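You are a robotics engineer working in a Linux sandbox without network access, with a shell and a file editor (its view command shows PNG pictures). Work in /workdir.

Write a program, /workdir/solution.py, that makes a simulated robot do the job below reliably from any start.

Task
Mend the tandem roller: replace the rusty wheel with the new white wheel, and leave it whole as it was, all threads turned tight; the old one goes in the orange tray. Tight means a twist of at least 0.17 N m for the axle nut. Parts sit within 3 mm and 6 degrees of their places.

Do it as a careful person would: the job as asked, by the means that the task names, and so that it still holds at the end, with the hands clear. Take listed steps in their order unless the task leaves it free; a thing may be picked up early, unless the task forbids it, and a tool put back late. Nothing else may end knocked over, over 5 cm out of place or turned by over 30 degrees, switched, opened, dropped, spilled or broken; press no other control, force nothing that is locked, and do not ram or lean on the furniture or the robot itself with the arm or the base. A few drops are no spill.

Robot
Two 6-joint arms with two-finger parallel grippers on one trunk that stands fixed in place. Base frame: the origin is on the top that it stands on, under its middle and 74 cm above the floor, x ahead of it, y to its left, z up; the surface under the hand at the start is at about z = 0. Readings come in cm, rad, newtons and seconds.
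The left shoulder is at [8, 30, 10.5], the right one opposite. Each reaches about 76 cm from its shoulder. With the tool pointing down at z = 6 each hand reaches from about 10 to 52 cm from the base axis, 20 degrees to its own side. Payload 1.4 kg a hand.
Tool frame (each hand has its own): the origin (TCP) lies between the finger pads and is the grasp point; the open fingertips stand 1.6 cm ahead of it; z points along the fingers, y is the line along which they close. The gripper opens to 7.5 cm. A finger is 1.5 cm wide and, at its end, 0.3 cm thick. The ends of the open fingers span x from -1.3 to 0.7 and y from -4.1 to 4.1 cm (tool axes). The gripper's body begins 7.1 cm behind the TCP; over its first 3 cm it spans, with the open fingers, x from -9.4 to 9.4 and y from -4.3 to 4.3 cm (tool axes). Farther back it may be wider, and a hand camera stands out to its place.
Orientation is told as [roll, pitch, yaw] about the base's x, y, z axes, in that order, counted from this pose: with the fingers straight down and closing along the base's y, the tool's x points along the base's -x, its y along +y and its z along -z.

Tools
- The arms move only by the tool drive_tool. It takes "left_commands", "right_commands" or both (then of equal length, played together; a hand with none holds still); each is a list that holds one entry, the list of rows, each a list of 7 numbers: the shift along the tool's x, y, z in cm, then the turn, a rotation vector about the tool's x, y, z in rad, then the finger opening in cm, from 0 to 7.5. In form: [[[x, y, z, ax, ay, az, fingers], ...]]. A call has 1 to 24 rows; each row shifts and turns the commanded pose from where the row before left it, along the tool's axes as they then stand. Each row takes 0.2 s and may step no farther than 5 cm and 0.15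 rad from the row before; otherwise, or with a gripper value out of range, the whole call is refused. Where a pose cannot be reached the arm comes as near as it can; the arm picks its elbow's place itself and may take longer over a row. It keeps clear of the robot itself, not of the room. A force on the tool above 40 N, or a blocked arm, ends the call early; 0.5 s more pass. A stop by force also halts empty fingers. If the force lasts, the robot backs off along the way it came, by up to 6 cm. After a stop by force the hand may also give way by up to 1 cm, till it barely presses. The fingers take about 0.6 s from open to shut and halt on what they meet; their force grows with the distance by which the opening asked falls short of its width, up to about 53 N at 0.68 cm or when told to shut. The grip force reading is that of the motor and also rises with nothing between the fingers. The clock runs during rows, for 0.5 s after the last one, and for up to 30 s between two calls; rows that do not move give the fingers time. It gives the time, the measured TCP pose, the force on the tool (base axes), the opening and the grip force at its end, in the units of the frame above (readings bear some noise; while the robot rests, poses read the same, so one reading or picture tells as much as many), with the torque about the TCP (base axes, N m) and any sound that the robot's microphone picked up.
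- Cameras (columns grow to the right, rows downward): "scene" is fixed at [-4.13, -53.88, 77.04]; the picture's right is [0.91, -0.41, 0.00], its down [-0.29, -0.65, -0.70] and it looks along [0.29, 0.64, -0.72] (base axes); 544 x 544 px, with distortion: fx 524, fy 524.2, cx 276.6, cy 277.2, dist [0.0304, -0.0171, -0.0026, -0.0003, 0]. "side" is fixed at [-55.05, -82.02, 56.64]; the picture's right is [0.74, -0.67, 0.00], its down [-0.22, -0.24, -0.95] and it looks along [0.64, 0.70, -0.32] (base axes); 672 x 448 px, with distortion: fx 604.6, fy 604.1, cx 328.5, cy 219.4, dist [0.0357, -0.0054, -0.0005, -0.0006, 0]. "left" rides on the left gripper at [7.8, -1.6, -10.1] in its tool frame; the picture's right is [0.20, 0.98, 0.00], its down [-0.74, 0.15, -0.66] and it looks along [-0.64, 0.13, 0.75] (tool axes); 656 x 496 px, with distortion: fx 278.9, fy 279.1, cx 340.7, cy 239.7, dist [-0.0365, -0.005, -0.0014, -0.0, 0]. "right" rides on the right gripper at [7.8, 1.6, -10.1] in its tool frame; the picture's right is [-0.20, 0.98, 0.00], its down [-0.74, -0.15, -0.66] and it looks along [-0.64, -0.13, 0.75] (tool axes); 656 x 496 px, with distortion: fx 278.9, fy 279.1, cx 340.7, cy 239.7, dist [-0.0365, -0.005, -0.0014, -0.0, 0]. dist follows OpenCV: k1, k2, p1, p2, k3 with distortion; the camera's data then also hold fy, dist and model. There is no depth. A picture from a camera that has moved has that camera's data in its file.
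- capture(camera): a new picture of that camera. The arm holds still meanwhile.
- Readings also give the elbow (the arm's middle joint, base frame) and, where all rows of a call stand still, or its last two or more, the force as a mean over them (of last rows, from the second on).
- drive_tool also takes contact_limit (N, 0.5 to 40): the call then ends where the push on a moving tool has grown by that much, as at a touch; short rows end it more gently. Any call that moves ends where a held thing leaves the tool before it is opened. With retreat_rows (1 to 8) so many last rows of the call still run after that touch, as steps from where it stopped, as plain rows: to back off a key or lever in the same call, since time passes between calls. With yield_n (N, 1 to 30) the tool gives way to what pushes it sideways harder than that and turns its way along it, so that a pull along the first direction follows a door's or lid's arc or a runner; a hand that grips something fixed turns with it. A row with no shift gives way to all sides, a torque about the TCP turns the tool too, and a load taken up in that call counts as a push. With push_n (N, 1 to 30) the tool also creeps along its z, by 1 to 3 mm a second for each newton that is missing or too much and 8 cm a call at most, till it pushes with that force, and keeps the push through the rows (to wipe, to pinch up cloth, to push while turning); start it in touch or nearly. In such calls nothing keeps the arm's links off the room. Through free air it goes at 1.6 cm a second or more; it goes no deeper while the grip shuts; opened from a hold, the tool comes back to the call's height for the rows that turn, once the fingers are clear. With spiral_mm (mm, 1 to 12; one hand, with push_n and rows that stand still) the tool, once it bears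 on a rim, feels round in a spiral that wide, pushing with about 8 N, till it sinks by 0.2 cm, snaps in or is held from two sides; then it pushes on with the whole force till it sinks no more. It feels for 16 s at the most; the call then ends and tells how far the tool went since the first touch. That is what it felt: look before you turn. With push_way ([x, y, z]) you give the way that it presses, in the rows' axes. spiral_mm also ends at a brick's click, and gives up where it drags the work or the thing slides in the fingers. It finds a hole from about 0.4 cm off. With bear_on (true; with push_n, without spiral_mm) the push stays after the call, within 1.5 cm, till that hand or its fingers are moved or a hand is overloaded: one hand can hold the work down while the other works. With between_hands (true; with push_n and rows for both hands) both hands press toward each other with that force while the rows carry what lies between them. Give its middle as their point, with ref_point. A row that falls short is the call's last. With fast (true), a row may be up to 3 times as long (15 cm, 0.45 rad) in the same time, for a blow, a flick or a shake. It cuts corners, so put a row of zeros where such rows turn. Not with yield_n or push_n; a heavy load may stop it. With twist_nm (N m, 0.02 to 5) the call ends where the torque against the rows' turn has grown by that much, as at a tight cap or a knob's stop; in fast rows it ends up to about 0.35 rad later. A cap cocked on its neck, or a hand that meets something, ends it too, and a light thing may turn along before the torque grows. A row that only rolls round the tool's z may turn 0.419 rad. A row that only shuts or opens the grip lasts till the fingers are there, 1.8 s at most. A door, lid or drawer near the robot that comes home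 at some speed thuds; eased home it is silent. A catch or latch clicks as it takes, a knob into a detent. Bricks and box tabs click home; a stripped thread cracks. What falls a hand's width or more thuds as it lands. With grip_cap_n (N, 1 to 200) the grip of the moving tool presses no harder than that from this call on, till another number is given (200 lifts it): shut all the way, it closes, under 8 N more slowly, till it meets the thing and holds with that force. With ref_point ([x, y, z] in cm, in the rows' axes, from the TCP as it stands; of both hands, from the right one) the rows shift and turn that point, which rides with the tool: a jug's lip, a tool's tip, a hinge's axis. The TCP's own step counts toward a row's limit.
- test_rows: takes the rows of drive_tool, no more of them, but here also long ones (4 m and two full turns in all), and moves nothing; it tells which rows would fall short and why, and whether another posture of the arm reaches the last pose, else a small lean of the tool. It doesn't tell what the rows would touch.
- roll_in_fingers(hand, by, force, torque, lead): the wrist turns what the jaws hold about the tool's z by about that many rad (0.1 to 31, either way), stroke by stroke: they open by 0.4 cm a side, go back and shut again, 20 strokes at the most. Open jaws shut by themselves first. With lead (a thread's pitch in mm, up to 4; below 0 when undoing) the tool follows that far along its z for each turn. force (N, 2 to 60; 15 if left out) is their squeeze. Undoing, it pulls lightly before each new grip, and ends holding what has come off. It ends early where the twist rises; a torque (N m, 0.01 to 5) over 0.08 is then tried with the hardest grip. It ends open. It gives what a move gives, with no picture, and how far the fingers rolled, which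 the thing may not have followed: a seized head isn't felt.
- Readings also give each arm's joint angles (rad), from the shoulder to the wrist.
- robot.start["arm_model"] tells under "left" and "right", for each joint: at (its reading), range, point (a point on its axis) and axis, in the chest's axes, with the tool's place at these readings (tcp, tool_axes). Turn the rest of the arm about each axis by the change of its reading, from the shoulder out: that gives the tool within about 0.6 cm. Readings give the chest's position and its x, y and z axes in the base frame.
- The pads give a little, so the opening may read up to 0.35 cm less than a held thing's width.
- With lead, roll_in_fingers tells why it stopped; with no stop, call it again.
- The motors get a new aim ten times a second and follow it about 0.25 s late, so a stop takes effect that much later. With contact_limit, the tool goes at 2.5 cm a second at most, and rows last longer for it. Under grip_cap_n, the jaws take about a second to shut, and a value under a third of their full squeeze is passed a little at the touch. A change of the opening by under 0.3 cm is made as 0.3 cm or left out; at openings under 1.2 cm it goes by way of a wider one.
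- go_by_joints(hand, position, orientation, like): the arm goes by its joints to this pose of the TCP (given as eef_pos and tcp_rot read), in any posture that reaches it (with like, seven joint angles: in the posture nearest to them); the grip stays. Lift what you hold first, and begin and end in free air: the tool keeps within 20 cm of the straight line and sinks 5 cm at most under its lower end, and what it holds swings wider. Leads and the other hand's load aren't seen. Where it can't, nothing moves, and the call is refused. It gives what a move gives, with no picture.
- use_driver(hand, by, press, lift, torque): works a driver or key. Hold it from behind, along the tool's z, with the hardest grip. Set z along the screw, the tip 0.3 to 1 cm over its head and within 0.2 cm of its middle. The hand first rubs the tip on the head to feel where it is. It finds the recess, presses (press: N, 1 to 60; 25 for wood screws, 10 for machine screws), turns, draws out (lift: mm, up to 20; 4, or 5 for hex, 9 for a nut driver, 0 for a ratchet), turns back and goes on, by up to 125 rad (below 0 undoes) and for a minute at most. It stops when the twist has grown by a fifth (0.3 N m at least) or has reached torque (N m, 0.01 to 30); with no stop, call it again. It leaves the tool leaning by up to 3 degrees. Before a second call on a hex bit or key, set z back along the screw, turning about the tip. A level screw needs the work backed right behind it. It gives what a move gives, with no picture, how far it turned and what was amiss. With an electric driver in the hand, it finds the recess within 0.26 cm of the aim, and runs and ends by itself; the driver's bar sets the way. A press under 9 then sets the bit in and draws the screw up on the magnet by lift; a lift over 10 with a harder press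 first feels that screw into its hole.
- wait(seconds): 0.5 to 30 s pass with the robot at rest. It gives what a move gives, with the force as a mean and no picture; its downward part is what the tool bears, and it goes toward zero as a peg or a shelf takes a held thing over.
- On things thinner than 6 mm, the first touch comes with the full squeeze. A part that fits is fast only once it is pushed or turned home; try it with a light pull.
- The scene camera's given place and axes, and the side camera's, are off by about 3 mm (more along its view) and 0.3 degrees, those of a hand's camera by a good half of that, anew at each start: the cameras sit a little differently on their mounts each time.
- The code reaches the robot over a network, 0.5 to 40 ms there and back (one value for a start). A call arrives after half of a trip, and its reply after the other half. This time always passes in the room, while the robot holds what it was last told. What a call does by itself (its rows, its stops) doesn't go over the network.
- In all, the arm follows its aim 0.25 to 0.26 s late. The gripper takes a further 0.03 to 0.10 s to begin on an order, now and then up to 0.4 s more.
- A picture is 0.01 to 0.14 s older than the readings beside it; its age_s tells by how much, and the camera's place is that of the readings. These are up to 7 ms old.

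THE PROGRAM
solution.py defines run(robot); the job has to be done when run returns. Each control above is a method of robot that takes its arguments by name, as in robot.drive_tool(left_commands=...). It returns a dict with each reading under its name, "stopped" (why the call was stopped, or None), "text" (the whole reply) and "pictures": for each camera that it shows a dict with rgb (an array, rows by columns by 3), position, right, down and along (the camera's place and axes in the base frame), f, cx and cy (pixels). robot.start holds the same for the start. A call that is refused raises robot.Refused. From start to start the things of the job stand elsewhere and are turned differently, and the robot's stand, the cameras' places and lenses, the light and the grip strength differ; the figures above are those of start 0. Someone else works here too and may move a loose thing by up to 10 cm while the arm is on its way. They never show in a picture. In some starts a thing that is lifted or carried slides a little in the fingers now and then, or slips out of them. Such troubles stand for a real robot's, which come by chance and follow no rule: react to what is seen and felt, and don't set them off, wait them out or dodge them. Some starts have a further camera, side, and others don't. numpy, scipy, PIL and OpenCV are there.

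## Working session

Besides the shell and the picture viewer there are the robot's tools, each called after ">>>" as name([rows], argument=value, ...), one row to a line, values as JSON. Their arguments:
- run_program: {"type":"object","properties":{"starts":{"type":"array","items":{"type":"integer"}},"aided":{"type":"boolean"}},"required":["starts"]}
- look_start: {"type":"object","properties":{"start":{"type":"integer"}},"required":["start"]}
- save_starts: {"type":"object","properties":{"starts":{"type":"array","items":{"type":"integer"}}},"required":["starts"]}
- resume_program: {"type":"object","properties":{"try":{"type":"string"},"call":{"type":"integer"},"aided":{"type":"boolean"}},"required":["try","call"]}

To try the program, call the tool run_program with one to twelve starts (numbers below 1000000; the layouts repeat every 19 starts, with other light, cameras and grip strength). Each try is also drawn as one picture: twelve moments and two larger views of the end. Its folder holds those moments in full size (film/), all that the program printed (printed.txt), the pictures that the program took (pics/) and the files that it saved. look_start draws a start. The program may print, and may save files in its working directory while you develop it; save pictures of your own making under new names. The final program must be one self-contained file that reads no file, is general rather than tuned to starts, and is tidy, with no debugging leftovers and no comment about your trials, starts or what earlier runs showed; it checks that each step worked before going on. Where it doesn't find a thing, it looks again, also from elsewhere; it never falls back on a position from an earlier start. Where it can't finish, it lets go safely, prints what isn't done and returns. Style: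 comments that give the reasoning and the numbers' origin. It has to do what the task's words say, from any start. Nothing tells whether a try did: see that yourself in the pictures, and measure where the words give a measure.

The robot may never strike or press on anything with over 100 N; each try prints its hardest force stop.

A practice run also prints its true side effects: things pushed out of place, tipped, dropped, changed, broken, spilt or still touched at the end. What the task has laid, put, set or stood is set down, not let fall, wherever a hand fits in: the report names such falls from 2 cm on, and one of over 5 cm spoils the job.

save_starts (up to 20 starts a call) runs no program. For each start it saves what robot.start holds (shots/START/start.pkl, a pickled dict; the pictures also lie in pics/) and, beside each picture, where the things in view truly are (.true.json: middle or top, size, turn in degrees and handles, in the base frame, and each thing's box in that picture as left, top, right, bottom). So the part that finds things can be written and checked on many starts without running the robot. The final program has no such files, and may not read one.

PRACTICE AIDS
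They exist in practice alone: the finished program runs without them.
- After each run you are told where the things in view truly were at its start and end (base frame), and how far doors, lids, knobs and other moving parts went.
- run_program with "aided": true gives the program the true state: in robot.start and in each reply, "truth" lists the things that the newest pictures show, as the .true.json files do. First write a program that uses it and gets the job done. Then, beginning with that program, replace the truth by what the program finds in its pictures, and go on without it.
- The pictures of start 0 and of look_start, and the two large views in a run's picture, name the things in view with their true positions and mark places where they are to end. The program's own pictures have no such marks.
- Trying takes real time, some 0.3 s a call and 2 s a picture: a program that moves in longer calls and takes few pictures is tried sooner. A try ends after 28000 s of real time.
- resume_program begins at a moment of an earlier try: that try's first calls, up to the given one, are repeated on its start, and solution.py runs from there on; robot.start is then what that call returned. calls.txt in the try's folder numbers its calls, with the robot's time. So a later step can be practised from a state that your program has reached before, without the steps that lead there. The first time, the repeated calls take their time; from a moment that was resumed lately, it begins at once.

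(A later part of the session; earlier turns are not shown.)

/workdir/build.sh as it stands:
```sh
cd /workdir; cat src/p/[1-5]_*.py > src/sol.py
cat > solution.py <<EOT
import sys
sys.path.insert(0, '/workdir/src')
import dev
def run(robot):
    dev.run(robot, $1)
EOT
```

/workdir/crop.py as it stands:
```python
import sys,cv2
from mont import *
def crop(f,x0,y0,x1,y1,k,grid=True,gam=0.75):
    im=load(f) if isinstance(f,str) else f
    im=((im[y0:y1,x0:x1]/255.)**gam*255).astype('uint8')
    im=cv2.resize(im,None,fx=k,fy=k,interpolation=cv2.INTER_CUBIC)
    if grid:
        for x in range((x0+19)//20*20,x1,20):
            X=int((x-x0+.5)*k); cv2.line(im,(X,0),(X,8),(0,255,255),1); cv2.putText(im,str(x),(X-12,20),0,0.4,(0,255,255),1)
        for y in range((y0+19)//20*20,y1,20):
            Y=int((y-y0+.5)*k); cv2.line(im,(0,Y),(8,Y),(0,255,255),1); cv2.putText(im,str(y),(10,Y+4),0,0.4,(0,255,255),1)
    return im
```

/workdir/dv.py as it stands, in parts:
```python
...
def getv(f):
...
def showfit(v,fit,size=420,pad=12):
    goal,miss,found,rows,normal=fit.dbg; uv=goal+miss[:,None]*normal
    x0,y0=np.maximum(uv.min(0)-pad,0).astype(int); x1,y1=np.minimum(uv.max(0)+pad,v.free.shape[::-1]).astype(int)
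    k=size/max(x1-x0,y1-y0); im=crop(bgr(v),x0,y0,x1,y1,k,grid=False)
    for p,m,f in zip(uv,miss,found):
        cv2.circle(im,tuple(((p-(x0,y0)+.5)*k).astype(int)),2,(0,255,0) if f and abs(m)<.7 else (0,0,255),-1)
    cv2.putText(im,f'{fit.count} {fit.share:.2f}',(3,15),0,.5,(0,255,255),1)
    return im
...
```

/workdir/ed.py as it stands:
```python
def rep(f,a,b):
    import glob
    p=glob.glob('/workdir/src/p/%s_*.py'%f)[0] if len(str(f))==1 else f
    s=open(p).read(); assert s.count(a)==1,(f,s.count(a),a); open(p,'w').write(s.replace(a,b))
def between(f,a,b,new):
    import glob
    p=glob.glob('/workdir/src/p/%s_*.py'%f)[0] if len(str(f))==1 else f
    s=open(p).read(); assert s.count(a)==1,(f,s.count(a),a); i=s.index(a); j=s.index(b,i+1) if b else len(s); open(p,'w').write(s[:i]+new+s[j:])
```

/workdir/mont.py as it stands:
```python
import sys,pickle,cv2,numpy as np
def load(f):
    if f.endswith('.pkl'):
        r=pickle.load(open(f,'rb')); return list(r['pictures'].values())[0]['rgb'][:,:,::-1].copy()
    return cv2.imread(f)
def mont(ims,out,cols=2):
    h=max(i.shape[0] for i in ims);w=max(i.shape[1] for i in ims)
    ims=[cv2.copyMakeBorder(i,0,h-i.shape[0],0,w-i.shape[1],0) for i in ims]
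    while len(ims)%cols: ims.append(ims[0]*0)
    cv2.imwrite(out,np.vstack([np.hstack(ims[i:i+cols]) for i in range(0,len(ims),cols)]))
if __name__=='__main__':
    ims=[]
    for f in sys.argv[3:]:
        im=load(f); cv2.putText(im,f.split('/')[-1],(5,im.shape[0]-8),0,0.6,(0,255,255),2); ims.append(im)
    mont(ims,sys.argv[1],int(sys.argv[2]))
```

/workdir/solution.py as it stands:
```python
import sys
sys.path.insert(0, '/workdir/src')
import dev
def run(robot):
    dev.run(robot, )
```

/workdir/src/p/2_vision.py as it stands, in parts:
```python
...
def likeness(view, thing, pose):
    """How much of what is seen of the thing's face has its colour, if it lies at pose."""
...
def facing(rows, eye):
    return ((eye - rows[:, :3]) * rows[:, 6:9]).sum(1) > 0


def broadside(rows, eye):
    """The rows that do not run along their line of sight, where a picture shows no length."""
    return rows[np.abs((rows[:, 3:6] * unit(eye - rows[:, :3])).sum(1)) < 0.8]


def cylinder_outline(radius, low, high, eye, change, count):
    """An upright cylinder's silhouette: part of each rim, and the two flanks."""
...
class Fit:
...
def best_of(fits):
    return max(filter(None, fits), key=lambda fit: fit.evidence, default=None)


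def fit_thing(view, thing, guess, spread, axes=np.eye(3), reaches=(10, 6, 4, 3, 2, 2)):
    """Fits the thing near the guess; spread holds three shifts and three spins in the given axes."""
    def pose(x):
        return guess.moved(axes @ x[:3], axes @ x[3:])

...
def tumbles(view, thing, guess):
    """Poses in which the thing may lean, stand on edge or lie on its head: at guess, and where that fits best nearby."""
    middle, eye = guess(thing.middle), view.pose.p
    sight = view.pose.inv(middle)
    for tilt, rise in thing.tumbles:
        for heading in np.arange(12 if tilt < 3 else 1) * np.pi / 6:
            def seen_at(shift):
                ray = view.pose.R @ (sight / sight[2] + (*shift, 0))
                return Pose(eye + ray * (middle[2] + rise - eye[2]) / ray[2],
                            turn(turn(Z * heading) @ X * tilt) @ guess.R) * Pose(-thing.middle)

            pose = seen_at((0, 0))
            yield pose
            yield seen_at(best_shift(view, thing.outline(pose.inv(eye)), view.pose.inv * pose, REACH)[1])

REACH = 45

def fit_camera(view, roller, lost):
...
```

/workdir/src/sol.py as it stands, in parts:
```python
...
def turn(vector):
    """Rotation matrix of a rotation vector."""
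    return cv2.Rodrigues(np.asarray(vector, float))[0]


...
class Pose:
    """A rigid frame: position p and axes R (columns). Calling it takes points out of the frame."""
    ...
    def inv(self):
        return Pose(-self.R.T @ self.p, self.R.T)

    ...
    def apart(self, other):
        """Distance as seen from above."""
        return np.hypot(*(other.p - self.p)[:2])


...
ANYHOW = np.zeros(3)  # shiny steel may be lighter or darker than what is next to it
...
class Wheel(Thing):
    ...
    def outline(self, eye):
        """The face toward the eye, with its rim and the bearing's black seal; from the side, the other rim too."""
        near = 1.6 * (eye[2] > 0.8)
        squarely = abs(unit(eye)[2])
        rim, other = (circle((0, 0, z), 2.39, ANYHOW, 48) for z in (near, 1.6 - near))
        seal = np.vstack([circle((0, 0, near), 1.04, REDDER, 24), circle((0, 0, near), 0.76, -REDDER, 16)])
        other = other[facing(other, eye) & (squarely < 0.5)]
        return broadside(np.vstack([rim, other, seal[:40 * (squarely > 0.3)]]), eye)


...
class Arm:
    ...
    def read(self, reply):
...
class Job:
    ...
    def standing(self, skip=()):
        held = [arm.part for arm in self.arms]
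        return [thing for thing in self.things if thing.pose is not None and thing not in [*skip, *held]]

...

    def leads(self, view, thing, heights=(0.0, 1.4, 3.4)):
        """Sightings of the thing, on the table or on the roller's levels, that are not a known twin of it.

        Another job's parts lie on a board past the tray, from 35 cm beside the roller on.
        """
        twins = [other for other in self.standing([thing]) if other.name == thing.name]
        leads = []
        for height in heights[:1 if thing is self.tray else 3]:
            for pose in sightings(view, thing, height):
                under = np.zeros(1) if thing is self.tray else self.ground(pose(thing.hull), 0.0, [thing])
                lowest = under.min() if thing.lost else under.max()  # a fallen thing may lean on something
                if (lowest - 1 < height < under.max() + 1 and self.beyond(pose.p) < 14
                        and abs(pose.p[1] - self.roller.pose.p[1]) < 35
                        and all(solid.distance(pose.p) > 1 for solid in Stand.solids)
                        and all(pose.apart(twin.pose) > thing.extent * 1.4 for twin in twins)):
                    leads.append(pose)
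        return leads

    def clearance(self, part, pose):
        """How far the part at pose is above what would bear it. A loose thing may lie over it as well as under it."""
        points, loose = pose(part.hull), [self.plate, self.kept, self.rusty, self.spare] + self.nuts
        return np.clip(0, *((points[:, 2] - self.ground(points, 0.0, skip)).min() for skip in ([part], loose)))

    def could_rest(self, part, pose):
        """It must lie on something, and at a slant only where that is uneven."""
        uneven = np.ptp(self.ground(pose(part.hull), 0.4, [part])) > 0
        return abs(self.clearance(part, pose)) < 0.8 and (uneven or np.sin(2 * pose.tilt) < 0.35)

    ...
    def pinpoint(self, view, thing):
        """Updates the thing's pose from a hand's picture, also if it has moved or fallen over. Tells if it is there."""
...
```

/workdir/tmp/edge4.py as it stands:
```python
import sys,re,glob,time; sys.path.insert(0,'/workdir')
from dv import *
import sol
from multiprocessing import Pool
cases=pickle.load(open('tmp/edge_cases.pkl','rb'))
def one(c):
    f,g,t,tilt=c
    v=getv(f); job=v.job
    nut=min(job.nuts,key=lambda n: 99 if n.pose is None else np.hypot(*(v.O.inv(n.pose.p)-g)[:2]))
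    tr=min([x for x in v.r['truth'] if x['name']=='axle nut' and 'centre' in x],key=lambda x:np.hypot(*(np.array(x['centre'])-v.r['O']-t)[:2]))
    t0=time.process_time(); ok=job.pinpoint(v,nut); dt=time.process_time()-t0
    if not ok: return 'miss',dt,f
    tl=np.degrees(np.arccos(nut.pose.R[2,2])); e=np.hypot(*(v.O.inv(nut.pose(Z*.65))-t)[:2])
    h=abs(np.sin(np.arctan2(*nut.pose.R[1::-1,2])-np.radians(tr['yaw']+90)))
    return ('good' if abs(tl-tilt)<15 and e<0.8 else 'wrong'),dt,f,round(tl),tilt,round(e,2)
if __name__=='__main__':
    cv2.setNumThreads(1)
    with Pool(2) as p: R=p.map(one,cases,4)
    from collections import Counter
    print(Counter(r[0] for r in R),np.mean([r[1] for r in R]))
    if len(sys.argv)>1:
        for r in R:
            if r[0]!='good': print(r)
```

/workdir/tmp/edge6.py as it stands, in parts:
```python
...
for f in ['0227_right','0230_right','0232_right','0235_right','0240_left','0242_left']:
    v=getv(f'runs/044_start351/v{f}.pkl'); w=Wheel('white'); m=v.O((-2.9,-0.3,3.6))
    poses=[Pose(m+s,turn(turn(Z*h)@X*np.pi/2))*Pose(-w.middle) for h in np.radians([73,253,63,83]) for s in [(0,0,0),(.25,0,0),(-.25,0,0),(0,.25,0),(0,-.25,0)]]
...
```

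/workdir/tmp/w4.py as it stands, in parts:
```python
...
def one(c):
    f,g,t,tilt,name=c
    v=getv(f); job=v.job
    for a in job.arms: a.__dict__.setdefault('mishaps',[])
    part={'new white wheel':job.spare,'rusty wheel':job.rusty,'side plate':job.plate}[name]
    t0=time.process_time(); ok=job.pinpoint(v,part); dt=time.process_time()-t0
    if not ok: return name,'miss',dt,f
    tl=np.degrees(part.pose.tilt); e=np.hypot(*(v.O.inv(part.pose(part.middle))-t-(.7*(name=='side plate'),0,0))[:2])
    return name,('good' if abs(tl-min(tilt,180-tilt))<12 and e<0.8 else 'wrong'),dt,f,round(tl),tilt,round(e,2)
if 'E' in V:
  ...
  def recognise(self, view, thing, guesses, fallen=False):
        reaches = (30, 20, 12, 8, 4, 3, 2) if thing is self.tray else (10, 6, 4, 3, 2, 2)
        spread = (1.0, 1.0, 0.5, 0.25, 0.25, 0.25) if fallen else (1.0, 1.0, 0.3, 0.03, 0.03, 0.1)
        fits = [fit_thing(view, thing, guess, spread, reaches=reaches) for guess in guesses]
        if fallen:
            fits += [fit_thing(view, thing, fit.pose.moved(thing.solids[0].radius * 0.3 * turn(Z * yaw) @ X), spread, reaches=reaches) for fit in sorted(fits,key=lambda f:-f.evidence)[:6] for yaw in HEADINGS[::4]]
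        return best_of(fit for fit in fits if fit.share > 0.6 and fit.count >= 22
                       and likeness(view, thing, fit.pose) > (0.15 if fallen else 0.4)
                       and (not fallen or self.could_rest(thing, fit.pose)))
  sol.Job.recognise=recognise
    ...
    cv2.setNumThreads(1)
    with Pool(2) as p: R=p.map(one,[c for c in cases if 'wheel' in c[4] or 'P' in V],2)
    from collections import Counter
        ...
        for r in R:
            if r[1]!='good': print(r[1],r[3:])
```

```bash
cd /workdir && export OMP_NUM_THREADS=1 OPENBLAS_NUM_THREADS=1; python - <<'E'
import re
s=open('tmp/w4.py').read()
s=s.replace("    t0=time.process_time(); ok=job.pinpoint(v,part)","""    rec=[]; o=job.recognise
    job.recognise=lambda *a,**k:(rec.append(o(*a,**k)),rec[-1])[1]
    t0=time.process_time(); ok=job.pinpoint(v,part)""").replace("round(tl),tilt,round(e,2)","round(tl),tilt,round(float(e),2),[r and (int(r.count),round(float(r.share),2)) for r in rec]").replace("if r[1]!='good': print","if r[1]!='good' or (r[0][0]=='n' and r[5]>60): print")
open('tmp/w4.py','w').write(s)
E
python tmp/w4.py E v | cut -c1-130 | sed 's/runs\/044_start//'
```

```text
E [(('new white wheel', 'good'), 72), (('new white wheel', 'miss'), 15), (('new white wheel', 'wrong'), 10), (('rusty wheel', 'goo
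good ('344/v0205_right.pkl', 90, 90, 0.05, [None, None, (47, 0.76)])
good ('344/v0207_right.pkl', 90, 90, 0.03, [None, None, (69, 0.88)])
good ('344/v0209_right.pkl', 90, 90, 0.02, [(69, 0.85), None, (69, 0.85)])
good ('344/v0211_right.pkl', 90, 90, 0.03, [(67, 0.83), None])
good ('344/v0302_left.pkl', 89, 90, 0.08, [None, None, (61, 0.78)])
good ('344/v0304_left.pkl', 89, 90, 0.08, [(46, 0.88), None, (61, 0.79)])
good ('344/v0306_left.pkl', 89, 90, 0.08, [(49, 0.94)])
good ('344/v0356_right.pkl', 18, 162, 0.05, [(80, 0.91), None])
good ('344/v0360_right.pkl', 18, 162, 0.1, [(86, 0.98)])
good ('350/v0223_right.pkl', 90, 90, 0.04, [None, None, (65, 0.83)])
miss ('350/v0225_right.pkl',)
good ('350/v0247_right.pkl', 89, 90, 0.04, [None, None, (49, 0.94)])
miss ('350/v0249_right.pkl',)
wrong ('350/v0251_right.pkl', 0, 90, 9.07, [None, None, (77, 0.88)])
good ('350/v0253_right.pkl', 90, 90, 0.03, [None, None, (45, 0.9)])
wrong ('350/v0260_right.pkl', 0, 90, 8.97, [None, None, (65, 0.86)])
miss ('350/v0262_right.pkl',)
good ('350/v0270_left.pkl', 89, 90, 0.04, [(48, 1.0), None])
good ('350/v0272_left.pkl', 89, 90, 0.02, [(71, 0.88)])
good ('350/v0274_left.pkl', 89, 90, 0.04, [(48, 0.98)])
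good ('350/v0276_left.pkl', 90, 90, 0.06, [(50, 1.0)])
good ('350/v0278_left.pkl', 89, 90, 0.03, [(50, 1.0)])
good ('350/v0331_left.pkl', 86, 93, 0.07, [(42, 0.82), None, None])
good ('350/v0333_left.pkl', 86, 93, 0.07, [(43, 0.86)])
miss ('350/v0398_left.pkl',)
good ('350/v0512_right.pkl', 90, 90, 0.03, [(48, 0.96)])
good ('350/v0514_right.pkl', 90, 90, 0.03, [(47, 0.94)])
good ('350/v0516_right.pkl', 90, 90, 0.04, [(41, 0.82), None])
good ('350/v0518_right.pkl', 90, 90, 0.03, [(48, 0.96)])
good ('350/v0520_right.pkl', 90, 90, 0.03, [(45, 0.9)])
wrong ('350/v0522_right.pkl', 0, 90, 11.08, [None, None, (66, 0.85)])
good ('350/v0524_right.pkl', 90, 90, 0.04, [(47, 0.94), None])
good ('350/v0526_right.pkl', 90, 90, 0.03, [(43, 0.86)])
good ('350/v0528_right.pkl', 90, 90, 0.04, [(45, 0.9)])
wrong ('350/v0581_right.pkl', 88, 90, 9.83, [None, None, (38, 0.79)])
miss ('350/v0583_right.pkl',)
good ('350/v0592_left.pkl', 89, 90, 0.06, [None, None, (72, 0.8)])
miss ('350/v0605_right.pkl',)
miss ('350/v0607_right.pkl',)
miss ('350/v0616_right.pkl',)
good ('350/v0638_right.pkl', 90, 90, 0.1, [None, None, (46, 0.9)])
good ('350/v0640_right.pkl', 90, 90, 0.09, [None, None, (44, 0.92)])
wrong ('350/v0689_right.pkl', 89, 90, 10.04, [None, None, (34, 0.71)])
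miss ('350/v0691_right.pkl',)
miss ('350/v0726_left.pkl',)
wrong ('351/v0227_right.pkl', 0, 90, 4.51, [None, None, (65, 0.81)])
wrong ('351/v0230_right.pkl', 0, 90, 4.66, [(31, 0.62), None, (72, 0.82)])
wrong ('351/v0232_right.pkl', 88, 90, 1.96, [(31, 0.62), None, None])
miss ('351/v0235_right.pkl',)
good ('351/v0255_left.pkl', 89, 90, 0.04, [None, None, (60, 0.9)])
good ('351/v0257_left.pkl', 90, 90, 0.03, [None, None, (59, 0.84)])
miss ('351/v0261_right.pkl',)
miss ('351/v0263_right.pkl',)
wrong ('351/v0289_left.pkl', 0, 90, 4.86, [None, None, (76, 0.86)])
good ('351/v0291_left.pkl', 89, 90, 0.03, [None, None, (74, 0.91)])
miss ('351/v0347_right.pkl',)
good ('351/v0364_left.pkl', 89, 90, 0.03, [None, None, (78, 0.86)])
good ('351/v0366_left.pkl', 89, 90, 0.04, [None, None, (56, 0.82)])
good ('351/v0385_left.pkl', 90, 90, 0.06, [None, None, (65, 0.82)])
good ('351/v0387_left.pkl', 90, 90, 0.04, [None, None, (79, 0.94)])
good ('352/v0169_left.pkl', 19, 160, 0.09, [(83, 0.94), None])
good ('352/v0173_left.pkl', 19, 160, 0.11, [(86, 0.98)])
good ('352/v0212_left.pkl', 20, 160, 0.04, [(86, 0.98), None])
good ('352/v0217_left.pkl', 20, 160, 0.04, [(84, 0.95)])
good ('352/v0249_left.pkl', 89, 90, 0.02, [None, None, (75, 0.86)])
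good ('352/v0251_left.pkl', 90, 90, 0.06, [None, None, (64, 0.82)])
good ('352/v0254_left.pkl', 89, 90, 0.04, [None, None, (72, 0.86)])
good ('352/v0257_left.pkl', 90, 90, 0.05, [(50, 0.96), None])
good ('352/v0259_left.pkl', 90, 90, 0.05, [(49, 0.94)])
good ('352/v0268_left.pkl', 90, 90, 0.06, [None, None, (64, 0.82)])
good ('352/v0270_left.pkl', 89, 90, 0.04, [(71, 0.87), None, (73, 0.89)])
good ('352/v0318_left.pkl', 20, 160, 0.06, [None, None, (84, 0.99)])
good ('352/v0320_left.pkl', 19, 160, 0.03, [(88, 1.0), None])
good ('352/v0325_left.pkl', 19, 160, 0.06, [(87, 0.99)])
good ('352/v0356_left.pkl', 31, 146, 0.09, [None, None, (85, 0.97)])
good ('352/v0358_left.pkl', 34, 146, 0.12, [(82, 0.93), None])
good ('352/v0363_left.pkl', 34, 146, 0.17, [(83, 0.94)])
good ('354/v0232_left.pkl', 17, 163, 0.08, [(86, 0.98), None])
good ('354/v0236_left.pkl', 17, 163, 0.08, [(85, 0.97)])
good ('354/v0269_left.pkl', 90, 90, 0.04, [None, None, (82, 0.91)])
good ('354/v0271_left.pkl', 90, 90, 0.03, [None, None, (71, 0.9)])
good ('354/v0274_left.pkl', 90, 90, 0.03, [None, None, (87, 0.94)])
good ('354/v0277_left.pkl', 89, 90, 0.01, [(69, 0.84), None, (70, 0.85)])
good ('354/v0279_left.pkl', 90, 90, 0.03, [(68, 0.83), None])
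good ('354/v0326_left.pkl', 16, 163, 0.09, [None, None, (87, 0.99)])
good ('354/v0328_left.pkl', 16, 163, 0.14, [(86, 0.98), None])
good ('354/v0332_left.pkl', 16, 163, 0.12, [(82, 0.93)])
wrong ('355/v0213_right.pkl', 0, 90, 11.57, [None, None, (80, 0.91)])
miss ('355/v0215_right.pkl',)
good ('355/v0235_right.pkl', 89, 90, 0.09, [None, None, (51, 0.98)])
good ('355/v0237_right.pkl', 90, 90, 0.08, [(46, 0.92), None])
good ('355/v0239_right.pkl', 90, 90, 0.08, [(46, 0.92)])
```

```bash
cd /workdir && python - <<'E'
from ed import *
rep(5,"""                       and (not fallen or self.could_rest(thing, fit.pose)))""","""                       and not self.is_twin(thing, fit.pose, 1.0)
                       and (not fallen or self.could_rest(thing, fit.pose)))""")
rep(5,"""        twins = [other for other in self.standing([thing]) if other.name == thing.name]
""","")
rep(5,"and all(pose.apart(twin.pose) > thing.extent * 1.4 for twin in twins)):","and not self.is_twin(thing, pose, 1.4 * thing.extent)):")
rep(5,"    def leads(self, view",'''    def is_twin(self, thing, pose, within):
        """Tells if another thing of the same kind is known to be about there."""
        return any(np.hypot(*(other.pose(other.middle) - pose(thing.middle))[:2]) < within
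                   for other in self.standing([thing]) if other.name == thing.name)

    def leads(self, view''')
rep(3,"""        other = other[facing(other, eye) & (squarely < 0.5)]
        return broadside(np.vstack([rim, other, seal[:40 * (squarely > 0.3)]]), eye)""","""        ends = [cylinder_outline(2.39, z, z + 0.35, eye, ANYHOW, 0) for z in (0, 1.25)]  # of the two flanges
        side = [other[facing(other, eye)], *ends] * bool(squarely < 0.5)
        return broadside(np.vstack([rim, *side, seal[:40 * (squarely > 0.3)]]), eye)""")
rep(2,"            yield pose\n","            if BOTH: yield pose\n")
rep(2,"REACH = 45\n","import os\nREACH = int(os.environ.get('REACH',45)); BOTH=int(os.environ.get('BOTH',1))\n")
E
sh build.sh ""; export OMP_NUM_THREADS=1 OPENBLAS_NUM_THREADS=1; BOTH=1 python tmp/w4.py 0; BOTH=0 python tmp/w4.py 0;  BOTH=0 REACH=30 python tmp/w4.py 0
```

```text
0 [(('new white wheel', 'good'), 79), (('new white wheel', 'miss'), 15), (('new white wheel', 'wrong'), 3), (('rusty wheel', 'good'), 10)] 3.7766276394672893
0 [(('new white wheel', 'good'), 79), (('new white wheel', 'miss'), 15), (('new white wheel', 'wrong'), 3), (('rusty wheel', 'good'), 10)] 2.345266271560747
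0 [(('new white wheel', 'good'), 77), (('new white wheel', 'miss'), 16), (('new white wheel', 'wrong'), 4), (('rusty wheel', 'good'), 10)] 2.480746529570094
```

```bash
cd /workdir && export OMP_NUM_THREADS=1 OPENBLAS_NUM_THREADS=1; sed -i 's/p.map(one,cases,4)/p.map(one,cases[::2],4)/' tmp/edge4.py; BOTH=0 python tmp/edge4.py v | cut -c1-120; BOTH=0 REACH=30 python tmp/edge4.py
```

```text
Counter({'good': 156, 'wrong': 12, 'miss': 7}) 2.6645167799142864
('wrong', 0.17177958900000334, 'runs/042_start325/v0277_left.pkl', 44, 134, np.float64(0.24))
('wrong', 3.124752297999997, 'runs/042_start327/v0521_left.pkl', 27, 142, np.float64(0.38))
('wrong', 3.8348035149999973, 'runs/042_start327/v0529_left.pkl', 0, 142, np.float64(0.25))
('wrong', 0.15307506700000317, 'runs/042_start327/v0541_left.pkl', 0, 142, np.float64(0.16))
('wrong', 3.7140994080000027, 'runs/042_start327/v0560_right.pkl', 100, 142, np.float64(0.1))
('wrong', 3.904065674000009, 'runs/042_start328/v0717_left.pkl', 0, 124, np.float64(0.21))
('miss', 3.245918298999996, 'runs/042_start329/v0076_right.pkl')
('miss', 3.270775447999995, 'runs/042_start329/v0118_right.pkl')
('miss', 3.2587257640000047, 'runs/042_start329/v0197_right.pkl')
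('miss', 2.3073261840000043, 'runs/042_start335/v0173_right.pkl')
('wrong', 3.7246223730000025, 'runs/042_start335/v0473_left.pkl', 124, 90, np.float64(18.34))
('wrong', 3.0315233120000045, 'runs/042_start335/v0708_left.pkl', 95, 46, np.float64(0.52))
('wrong', 3.7317433450000124, 'runs/043_start331/v0423_right.pkl', 90, 68, np.float64(0.42))
('miss', 2.869615142999976, 'runs/043_start331/v0542_left.pkl')
('miss', 2.8244991009999865, 'runs/043_start331/v0622_left.pkl')
('miss', 3.730922418000006, 'runs/043_start335/v0639_left.pkl')
('wrong', 3.029234444999986, 'runs/043_start337/v0184_right.pkl', 146, 119, np.float64(0.36))
('wrong', 3.9362522090000027, 'runs/043_start340/v0200_right.pkl', 139, 90, np.float64(0.34))
('wrong', 3.894236473999996, 'runs/043_start342/v0206_right.pkl', 132, 90, np.float64(0.09))
Counter({'good': 159, 'wrong': 11, 'miss': 5}) 2.6628899899257137
```

```bash
cd /workdir && export OMP_NUM_THREADS=1 OPENBLAS_NUM_THREADS=1; sed -i "s/if 'wheel' in c\[4\] or 'P' in V/if ('wheel' in c[4]) != ('P' in V)/" tmp/w4.py; BOTH=0 python tmp/w4.py P v | cut -c1-170
```

```text
P [(('side plate', 'good'), 56), (('side plate', 'wrong'), 22)] 7.686096938897433
wrong ('runs/034_start202/v0131_left.pkl', 0, 17, 13.19, [None, (28, 0.85)])
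wrong ('runs/034_start202/v0137_left.pkl', 0, 17, 0.21, [None, (96, 0.76)])
wrong ('runs/034_start202/v0139_left.pkl', 0, 17, 0.5, [(93, 0.68), (101, 0.75)])
wrong ('runs/035_start216/v0495_left.pkl', 0, 17, 0.39, [None, (73, 0.63), (78, 0.61)])
wrong ('runs/036_start226/v0132_left.pkl', 0, 20, 0.11, [(93, 0.64), (93, 0.64), (95, 0.65)])
wrong ('runs/036_start226/v0134_left.pkl', 38, 20, 7.34, [(79, 0.6), (80, 0.61), (99, 0.8)])
wrong ('runs/036_start226/v0136_left.pkl', 0, 20, 0.13, [None, (92, 0.64), (93, 0.65)])
wrong ('runs/036_start226/v0138_left.pkl', 0, 20, 0.16, [(92, 0.79), (92, 0.79)])
wrong ('runs/036_start226/v0147_right.pkl', 0, 20, 0.15, [(105, 0.85)])
wrong ('runs/036_start226/v0158_left.pkl', 0, 20, 0.14, [(92, 0.63), (92, 0.63), (93, 0.63)])
wrong ('runs/036_start226/v0160_left.pkl', 0, 20, 0.2, [(87, 0.76), (87, 0.76)])
wrong ('runs/036_start226/v0165_left.pkl', 0, 20, 0.25, [(90, 0.78), (90, 0.78)])
wrong ('runs/036_start226/v0172_left.pkl', 0, 20, 0.13, [(91, 0.62), (93, 0.64), (97, 0.67)])
wrong ('runs/036_start226/v0174_left.pkl', 0, 20, 0.14, [(91, 0.8), (91, 0.8)])
wrong ('runs/036_start226/v0180_left.pkl', 0, 20, 0.22, [(100, 0.81), (100, 0.81)])
wrong ('runs/036_start226/v0183_left.pkl', 0, 20, 0.99, [(88, 0.77), (88, 0.77)])
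wrong ('runs/036_start226/v0192_left.pkl', 40, 20, 10.46, [None, (90, 0.64), (113, 1.0)])
wrong ('runs/036_start226/v0194_left.pkl', 0, 20, 0.15, [(95, 0.82), (95, 0.82)])
wrong ('runs/036_start226/v0199_left.pkl', 0, 20, 0.24, [(98, 0.82), (98, 0.82)])
wrong ('runs/036_start226/v0207_left.pkl', 0, 20, 0.11, [(90, 0.62), (91, 0.62), (96, 0.67)])
wrong ('runs/036_start226/v0211_right.pkl', 0, 20, 0.12, [(88, 0.78), (88, 0.78)])
wrong ('runs/036_start226/v0215_right.pkl', 0, 20, 0.11, [(86, 0.76), (102, 0.87)])
```

```bash
cd /workdir && export OMP_NUM_THREADS=1 OPENBLAS_NUM_THREADS=1; REACH=0 BOTH=0 python tmp/w4.py P v | cut -c1-170 | grep -v 036_start226/v0[12][0-24-8]; cat > tmp/p1.py <<'E'
import sys; sys.path.insert(0,'/workdir')
from dv import *
ims=[]
for f in ['036_start226/v0192_left','036_start226/v0134_left','036_start226/v0147_right','034_start202/v0131_left','034_start202/v0137_left','035_start216/v0495_left']:
    v=getv(f'runs/{f}.pkl'); job=v.job
    rec=[]; o=job.recognise
    job.recognise=lambda *a,**k:(rec.append(o(*a,**k)),rec[-1])[1]
    job.pinpoint(v,job.plate); b=[r for r in rec if r][-1]
    print([t for t in v.r['truth'] if t['name']=='side plate'])
    ims.append(showfit(v,b,size=500,pad=40))
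mont(ims,'tmp/a.png',3)
E
BOTH=0 python tmp/p1.py
```

```text
P [(('side plate', 'good'), 55), (('side plate', 'miss'), 2), (('side plate', 'wrong'), 21)] 7.7575934056025675
wrong ('runs/034_start202/v0131_left.pkl', 0, 17, 13.19, [None, (28, 0.85)])
wrong ('runs/034_start202/v0137_left.pkl', 0, 17, 0.21, [None, (96, 0.76)])
wrong ('runs/034_start202/v0139_left.pkl', 0, 17, 0.5, [(93, 0.68), (101, 0.75)])
miss ('runs/036_start222/v0211_left.pkl',)
miss ('runs/036_start222/v0213_left.pkl',)
wrong ('runs/036_start226/v0132_left.pkl', 0, 20, 0.11, [(93, 0.64), (93, 0.64), (90, 0.62)])
wrong ('runs/036_start226/v0136_left.pkl', 0, 20, 0.13, [None, (92, 0.64), (92, 0.65)])
wrong ('runs/036_start226/v0138_left.pkl', 0, 20, 0.16, [(92, 0.79), (92, 0.79)])
wrong ('runs/036_start226/v0192_left.pkl', 0, 20, 0.14, [None, (90, 0.64), None])
wrong ('runs/036_start226/v0194_left.pkl', 0, 20, 0.15, [(95, 0.82), (95, 0.82)])
wrong ('runs/036_start226/v0199_left.pkl', 0, 20, 0.24, [(98, 0.82), (98, 0.82)])
wrong ('runs/044_start349/v0161_left.pkl', 0, 21, 0.25, [(84, 0.73), (89, 0.74), (101, 0.8)])
[{'name': 'side plate', 'centre': [31.1, 5.0, 1.5], 'size': [17.0, 4.2, 1.6], 'yaw': -90.0, 'tilt': 20, 'foot_top_z': [0.0, 3.0]}]
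[{'name': 'side plate', 'centre': [31.1, 5.0, 1.5], 'size': [17.0, 4.2, 1.6], 'yaw': -90.0, 'tilt': 20, 'foot_top_z': [0.0, 3.0]}]
[{'name': 'side plate', 'centre': [31.1, 5.0, 1.5], 'size': [17.0, 4.2, 1.6], 'yaw': -90.0, 'tilt': 20, 'foot_top_z': [0.0, 3.0]}]
[{'name': 'side plate', 'centre': [25.9, 20.4, 1.4], 'size': [17.0, 4.2, 1.6], 'yaw': -95.0, 'tilt': 17, 'foot_top_z': [0.0, 2.8]}]
[{'name': 'side plate', 'centre': [25.9, 20.4, 1.4], 'size': [17.0, 4.2, 1.6], 'yaw': -95.0, 'tilt': 17, 'foot_top_z': [0.0, 2.8]}]
[{'name': 'side plate', 'centre': [31.1, 1.5, 1.4], 'size': [17.0, 4.2, 1.6], 'yaw': -90.0, 'tilt': 17, 'foot_top_z': [0.0, 2.8]}]
```

View /workdir/tmp/a.png

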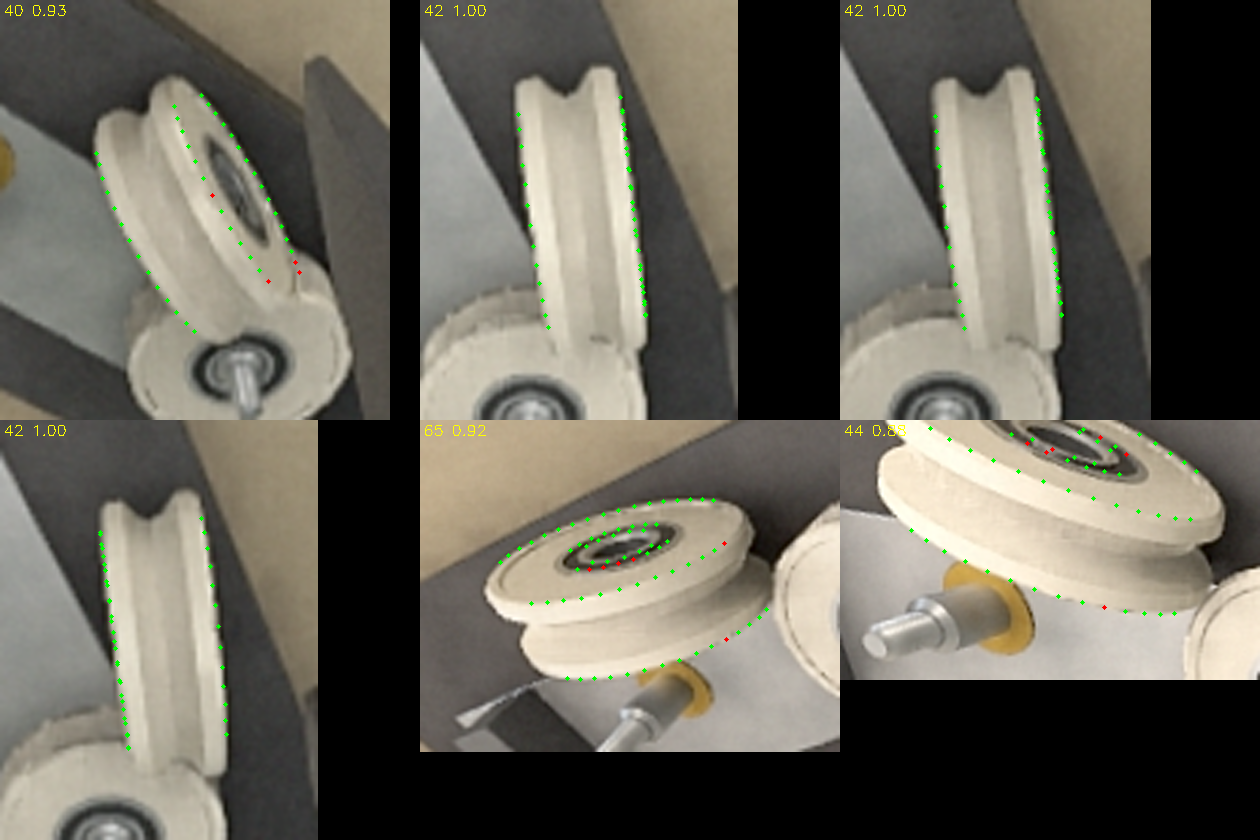

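```bash
cd /workdir && export OMP_NUM_THREADS=1 OPENBLAS_NUM_THREADS=1; cat > tmp/p2.py <<'E'
import sys; sys.path.insert(0,'/workdir')
from dv import *
ims=[]
for f in ['036_start226/v0132_left','036_start226/v0138_left','036_start226/v0147_right','034_start202/v0137_left','034_start202/v0139_left','035_start216/v0495_left']:
    v=getv(f'runs/{f}.pkl'); job=v.job; w=job.plate
    t=[t for t in v.r['truth'] if t['name']=='side plate'][0]
    m=v.O(np.array(t['centre'])-v.r['O'])
    poses=[Pose(m-Z*dz,turn(Z*np.radians(t['yaw']+90))@turn(Y*s*np.radians(t['tilt'])))*Pose((-.7,0,-.8)) for s in (-1,1) for dz in (0,.2)]
    fits=[fit_thing(v,w,g,(1, 1, 0.5, 0.25, 0.25, 0.25)) for g in poses]
    b=best_of(fits); print(f,b.count,round(b.share,2),v.O.inv(b.pose(w.middle)),b.pose.R[:,2], likeness(v,w,b.pose),'clear',job.clearance(w,b.pose),job.could_rest(w,b.pose),w.lost,[v.O.inv(n.pose.p) for n in job.nuts])
    ims.append(showfit(v,b,size=500,pad=25))
mont(ims,'tmp/a.png',3)
E
BOTH=0 python tmp/p2.py
```

```text
036_start226/v0132_left 90 0.6 [-6.21 -1.17  0.02] [-0.14  0.01  0.99] 0.832810867293626 clear -0.932186836380269 False True [array([-9.31, -3.5 ,  0.07]), array([-9.06,  3.72,  0.03])]
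036_start226/v0138_left 109 0.92 [-6.98 -0.99  0.82] [0.35 0.01 0.94] 0.9435975609756098 clear -0.012075280123925225 True False [array([-9.31, -3.5 ,  0.07]), array([-9.06,  3.72,  0.03])]
036_start226/v0147_right 126 0.98 [-7.01 -0.98  0.73] [ 0.34 -0.01  0.94] 0.9264475743348983 clear -0.033808928240925296 True False [array([-9.31, -3.5 ,  0.07]), array([-9.06,  3.72,  0.03])]
034_start202/v0137_left 123 0.94 [-6.68  9.34  0.62] [-0.29  0.03  0.96] 0.9814550641940085 clear -0.009156401590910024 True False [array([-9.44, -5.71,  0.12]), array([-9.56,  4.72,  0.09])]
034_start202/v0139_left 122 0.95 [-6.66  9.35  0.65] [-0.3   0.03  0.95] 0.9829457364341085 clear 0.0 True False [array([-9.44, -5.71,  0.12]), array([-9.56,  4.72,  0.09])]
035_start216/v0495_left 120 0.96 [-6.46  0.38  0.71] [-0.29  0.    0.96] 0.9850136239782016 clear 0.09691569981246279 True False [array([-9.8 ,  1.06,  0.06]), array([-19.02,  13.78,   0.13])]
```

View /workdir/tmp/a.png

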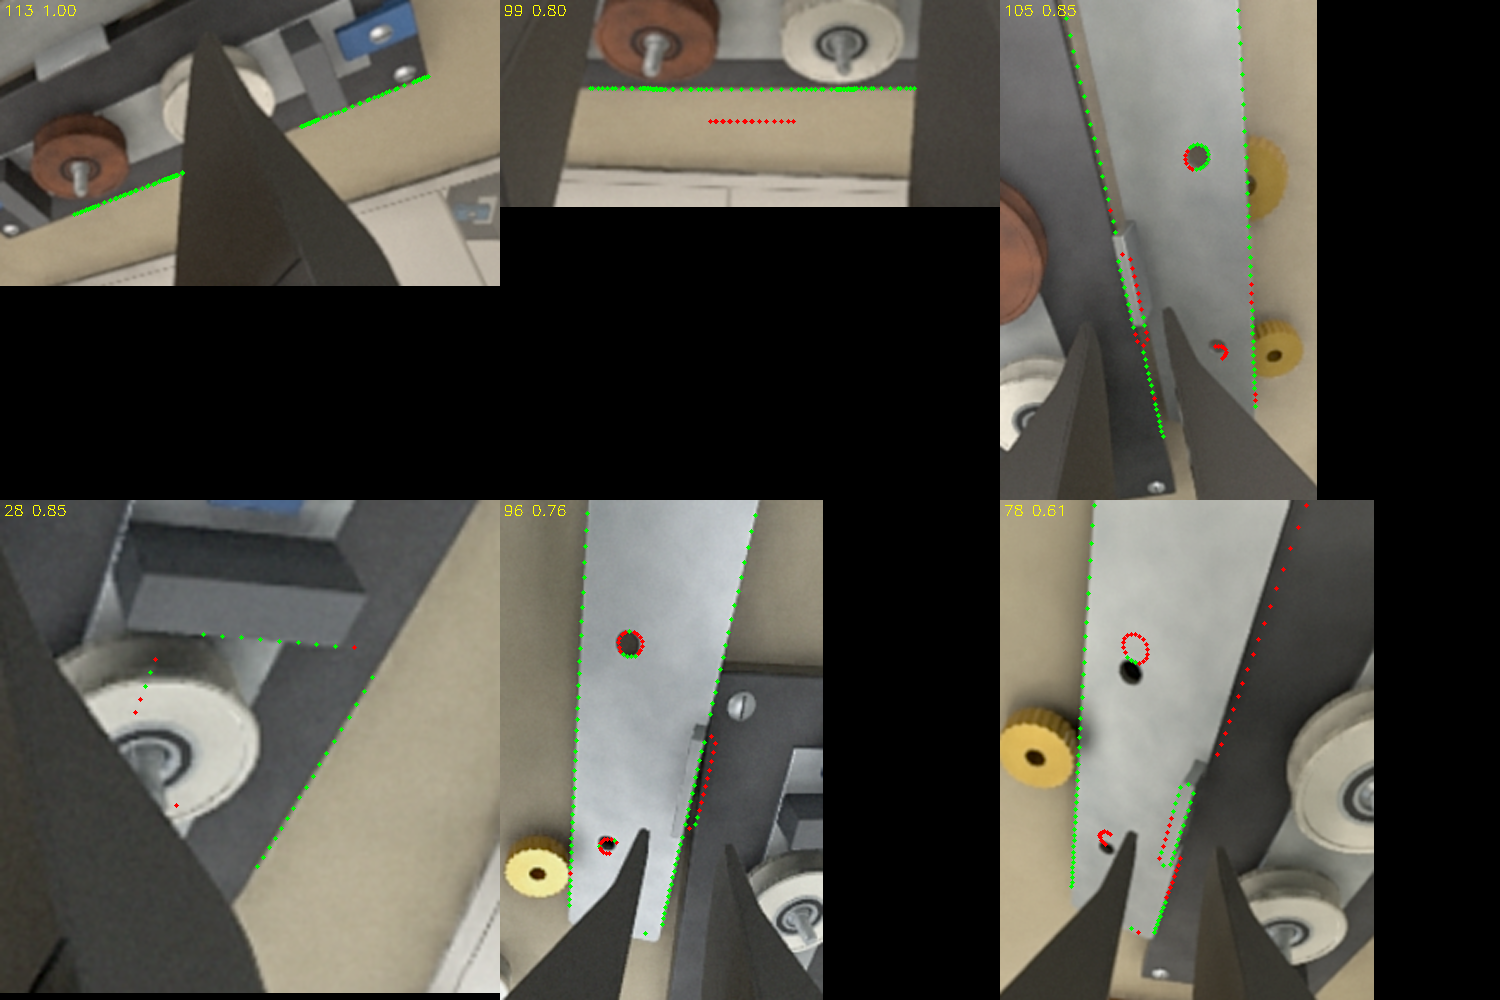

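```bash
cd /workdir; ls; wc -l src/p/*; diff -r tmp/p_044 src/p; cat final.sh build.sh
```

```text
an1.py
an2.py
an3.py
an4.py
ba0.py
ba1.py
build.sh
crop.py
dv.py
ed.py
final.sh
fing0.py
fing1.py
fing2.py
kin.py
lib0.py
mont.py
pics
plot.py
runs
shots
solution.py
src
start0
tmp
vis.py
   99 src/p/1_geometry.py
  322 src/p/2_vision.py
  128 src/p/3_things.py
  308 src/p/4_arm.py
  833 src/p/5_job.py
 1690 total
diff -r tmp/p_044/2_vision.py src/p/2_vision.py
18a19
>         self.soft = cv2.GaussianBlur(self.rgb, (0, 0), 2.0)
271a273,283
> def best_shift(view, rows, pose, reach):
>     """Slides an outline up to reach pixels over the picture. Gives the best score, and that shift as slopes."""
>     uv, normal = lay(view, rows, pose)
>     shifts = grid(*[np.linspace(-reach, reach, 31)] * 2)[..., :2].reshape(-1, 2)
>     at, change = uv[:, None] + shifts, rows[:, None, 9:]
>     step = view.sample(view.soft, at + 3 * normal[:, None]) - view.sample(view.soft, at - 3 * normal[:, None])
>     slope = np.where(change.any(2), (step * change).sum(2), np.abs(step).mean(2))
>     score = (np.clip(slope, -20, 20) * view.sees(at)).sum(0)  # each sample has one vote, however sharp its edge
>     return score.max(), shifts[score.argmax()] / view.f
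> 
> 
273,277c285,297
<     """Poses in which the thing, leaning, on edge or on its head, would cover the pixels that it does at guess."""
<     middle = guess(thing.middle)
<     sight = (view.pose.p - middle) / (view.pose.p - middle)[2]
<     return [Pose(middle + sight * rise, turn(turn(Z * heading) @ X * tilt) @ guess.R) * Pose(-thing.middle)
<             for tilt, rise in thing.tumbles for heading in np.arange(12 if tilt < 3 else 1) * np.pi / 6]
---
>     """Poses in which the thing may lean, stand on edge or lie on its head: at guess, and where that fits best nearby."""
>     middle, eye = guess(thing.middle), view.pose.p
>     sight = view.pose.inv(middle)
>     for tilt, rise in thing.tumbles:
>         for heading in np.arange(12 if tilt < 3 else 1) * np.pi / 6:
>             def seen_at(shift):
>                 ray = view.pose.R @ (sight / sight[2] + (*shift, 0))
>                 return Pose(eye + ray * (middle[2] + rise - eye[2]) / ray[2],
>                             turn(turn(Z * heading) @ X * tilt) @ guess.R) * Pose(-thing.middle)
> 
>             pose = seen_at((0, 0))
>             if BOTH: yield pose
>             yield seen_at(best_shift(view, thing.outline(pose.inv(eye)), view.pose.inv * pose, REACH)[1])
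278a299,300
> import os
> REACH = int(os.environ.get('REACH',45)); BOTH=int(os.environ.get('BOTH',1))
289,290d310
<         soft = cv2.GaussianBlur(view.rgb, (0, 0), 2.0)
<         shifts = grid(*[np.arange(-45, 46, 3.0)] * 2)[..., :2].reshape(-1, 2)
293,298c313,314
<             uv, normal = lay(view, rows, place(np.r_[0, 0, 0, view.pose.R[:, 2] * roll]))
<             at = uv[:, None] + shifts
<             step = view.sample(soft, at + 3 * normal[:, None]) - view.sample(soft, at - 3 * normal[:, None])
<             score = (np.clip((step * rows[:, None, 9:]).sum(2), -20, 20) * view.sees(at)).sum(0)
<             du, dv = shifts[score.argmax()] / view.f
<             ranked.append((score.max(), np.r_[0, 0, 0, view.pose.R @ (dv, -du, roll)]))
---
>             score, (du, dv) = best_shift(view, rows, place(np.r_[0, 0, 0, view.pose.R[:, 2] * roll]), 45)
>             ranked.append((score, np.r_[0, 0, 0, view.pose.R @ (dv, -du, roll)]))
diff -r tmp/p_044/3_things.py src/p/3_things.py
106,107c106,108
<         other = other[facing(other, eye) & (squarely < 0.5)]
<         return broadside(np.vstack([rim, other, seal[:40 * (squarely > 0.3)]]), eye)
---
>         ends = [cylinder_outline(2.39, z, z + 0.35, eye, ANYHOW, 0) for z in (0, 1.25)]  # of the two flanges
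>         side = [other[facing(other, eye)], *ends] * bool(squarely < 0.5)
>         return broadside(np.vstack([rim, *side, seal[:40 * (squarely > 0.3)]]), eye)
diff -r tmp/p_044/5_job.py src/p/5_job.py
154a155,159
>     def is_twin(self, thing, pose, within):
>         """Tells if another thing of the same kind is known to be about there."""
>         return any(np.hypot(*(other.pose(other.middle) - pose(thing.middle))[:2]) < within
>                    for other in self.standing([thing]) if other.name == thing.name)
> 
160d164
<         twins = [other for other in self.standing([thing]) if other.name == thing.name]
169c173
<                         and all(pose.apart(twin.pose) > thing.extent * 1.4 for twin in twins)):
---
>                         and not self.is_twin(thing, pose, 1.4 * thing.extent)):
190a195
>                        and not self.is_twin(thing, fit.pose, 1.0)
cd /workdir; cat src/p/[1-5]_*.py | grep -v '# DEV$' > solution.py
cd /workdir; cat src/p/[1-5]_*.py > src/sol.py
cat > solution.py <<EOT
import sys
sys.path.insert(0, '/workdir/src')
import dev
def run(robot):
    dev.run(robot, $1)
EOT
```

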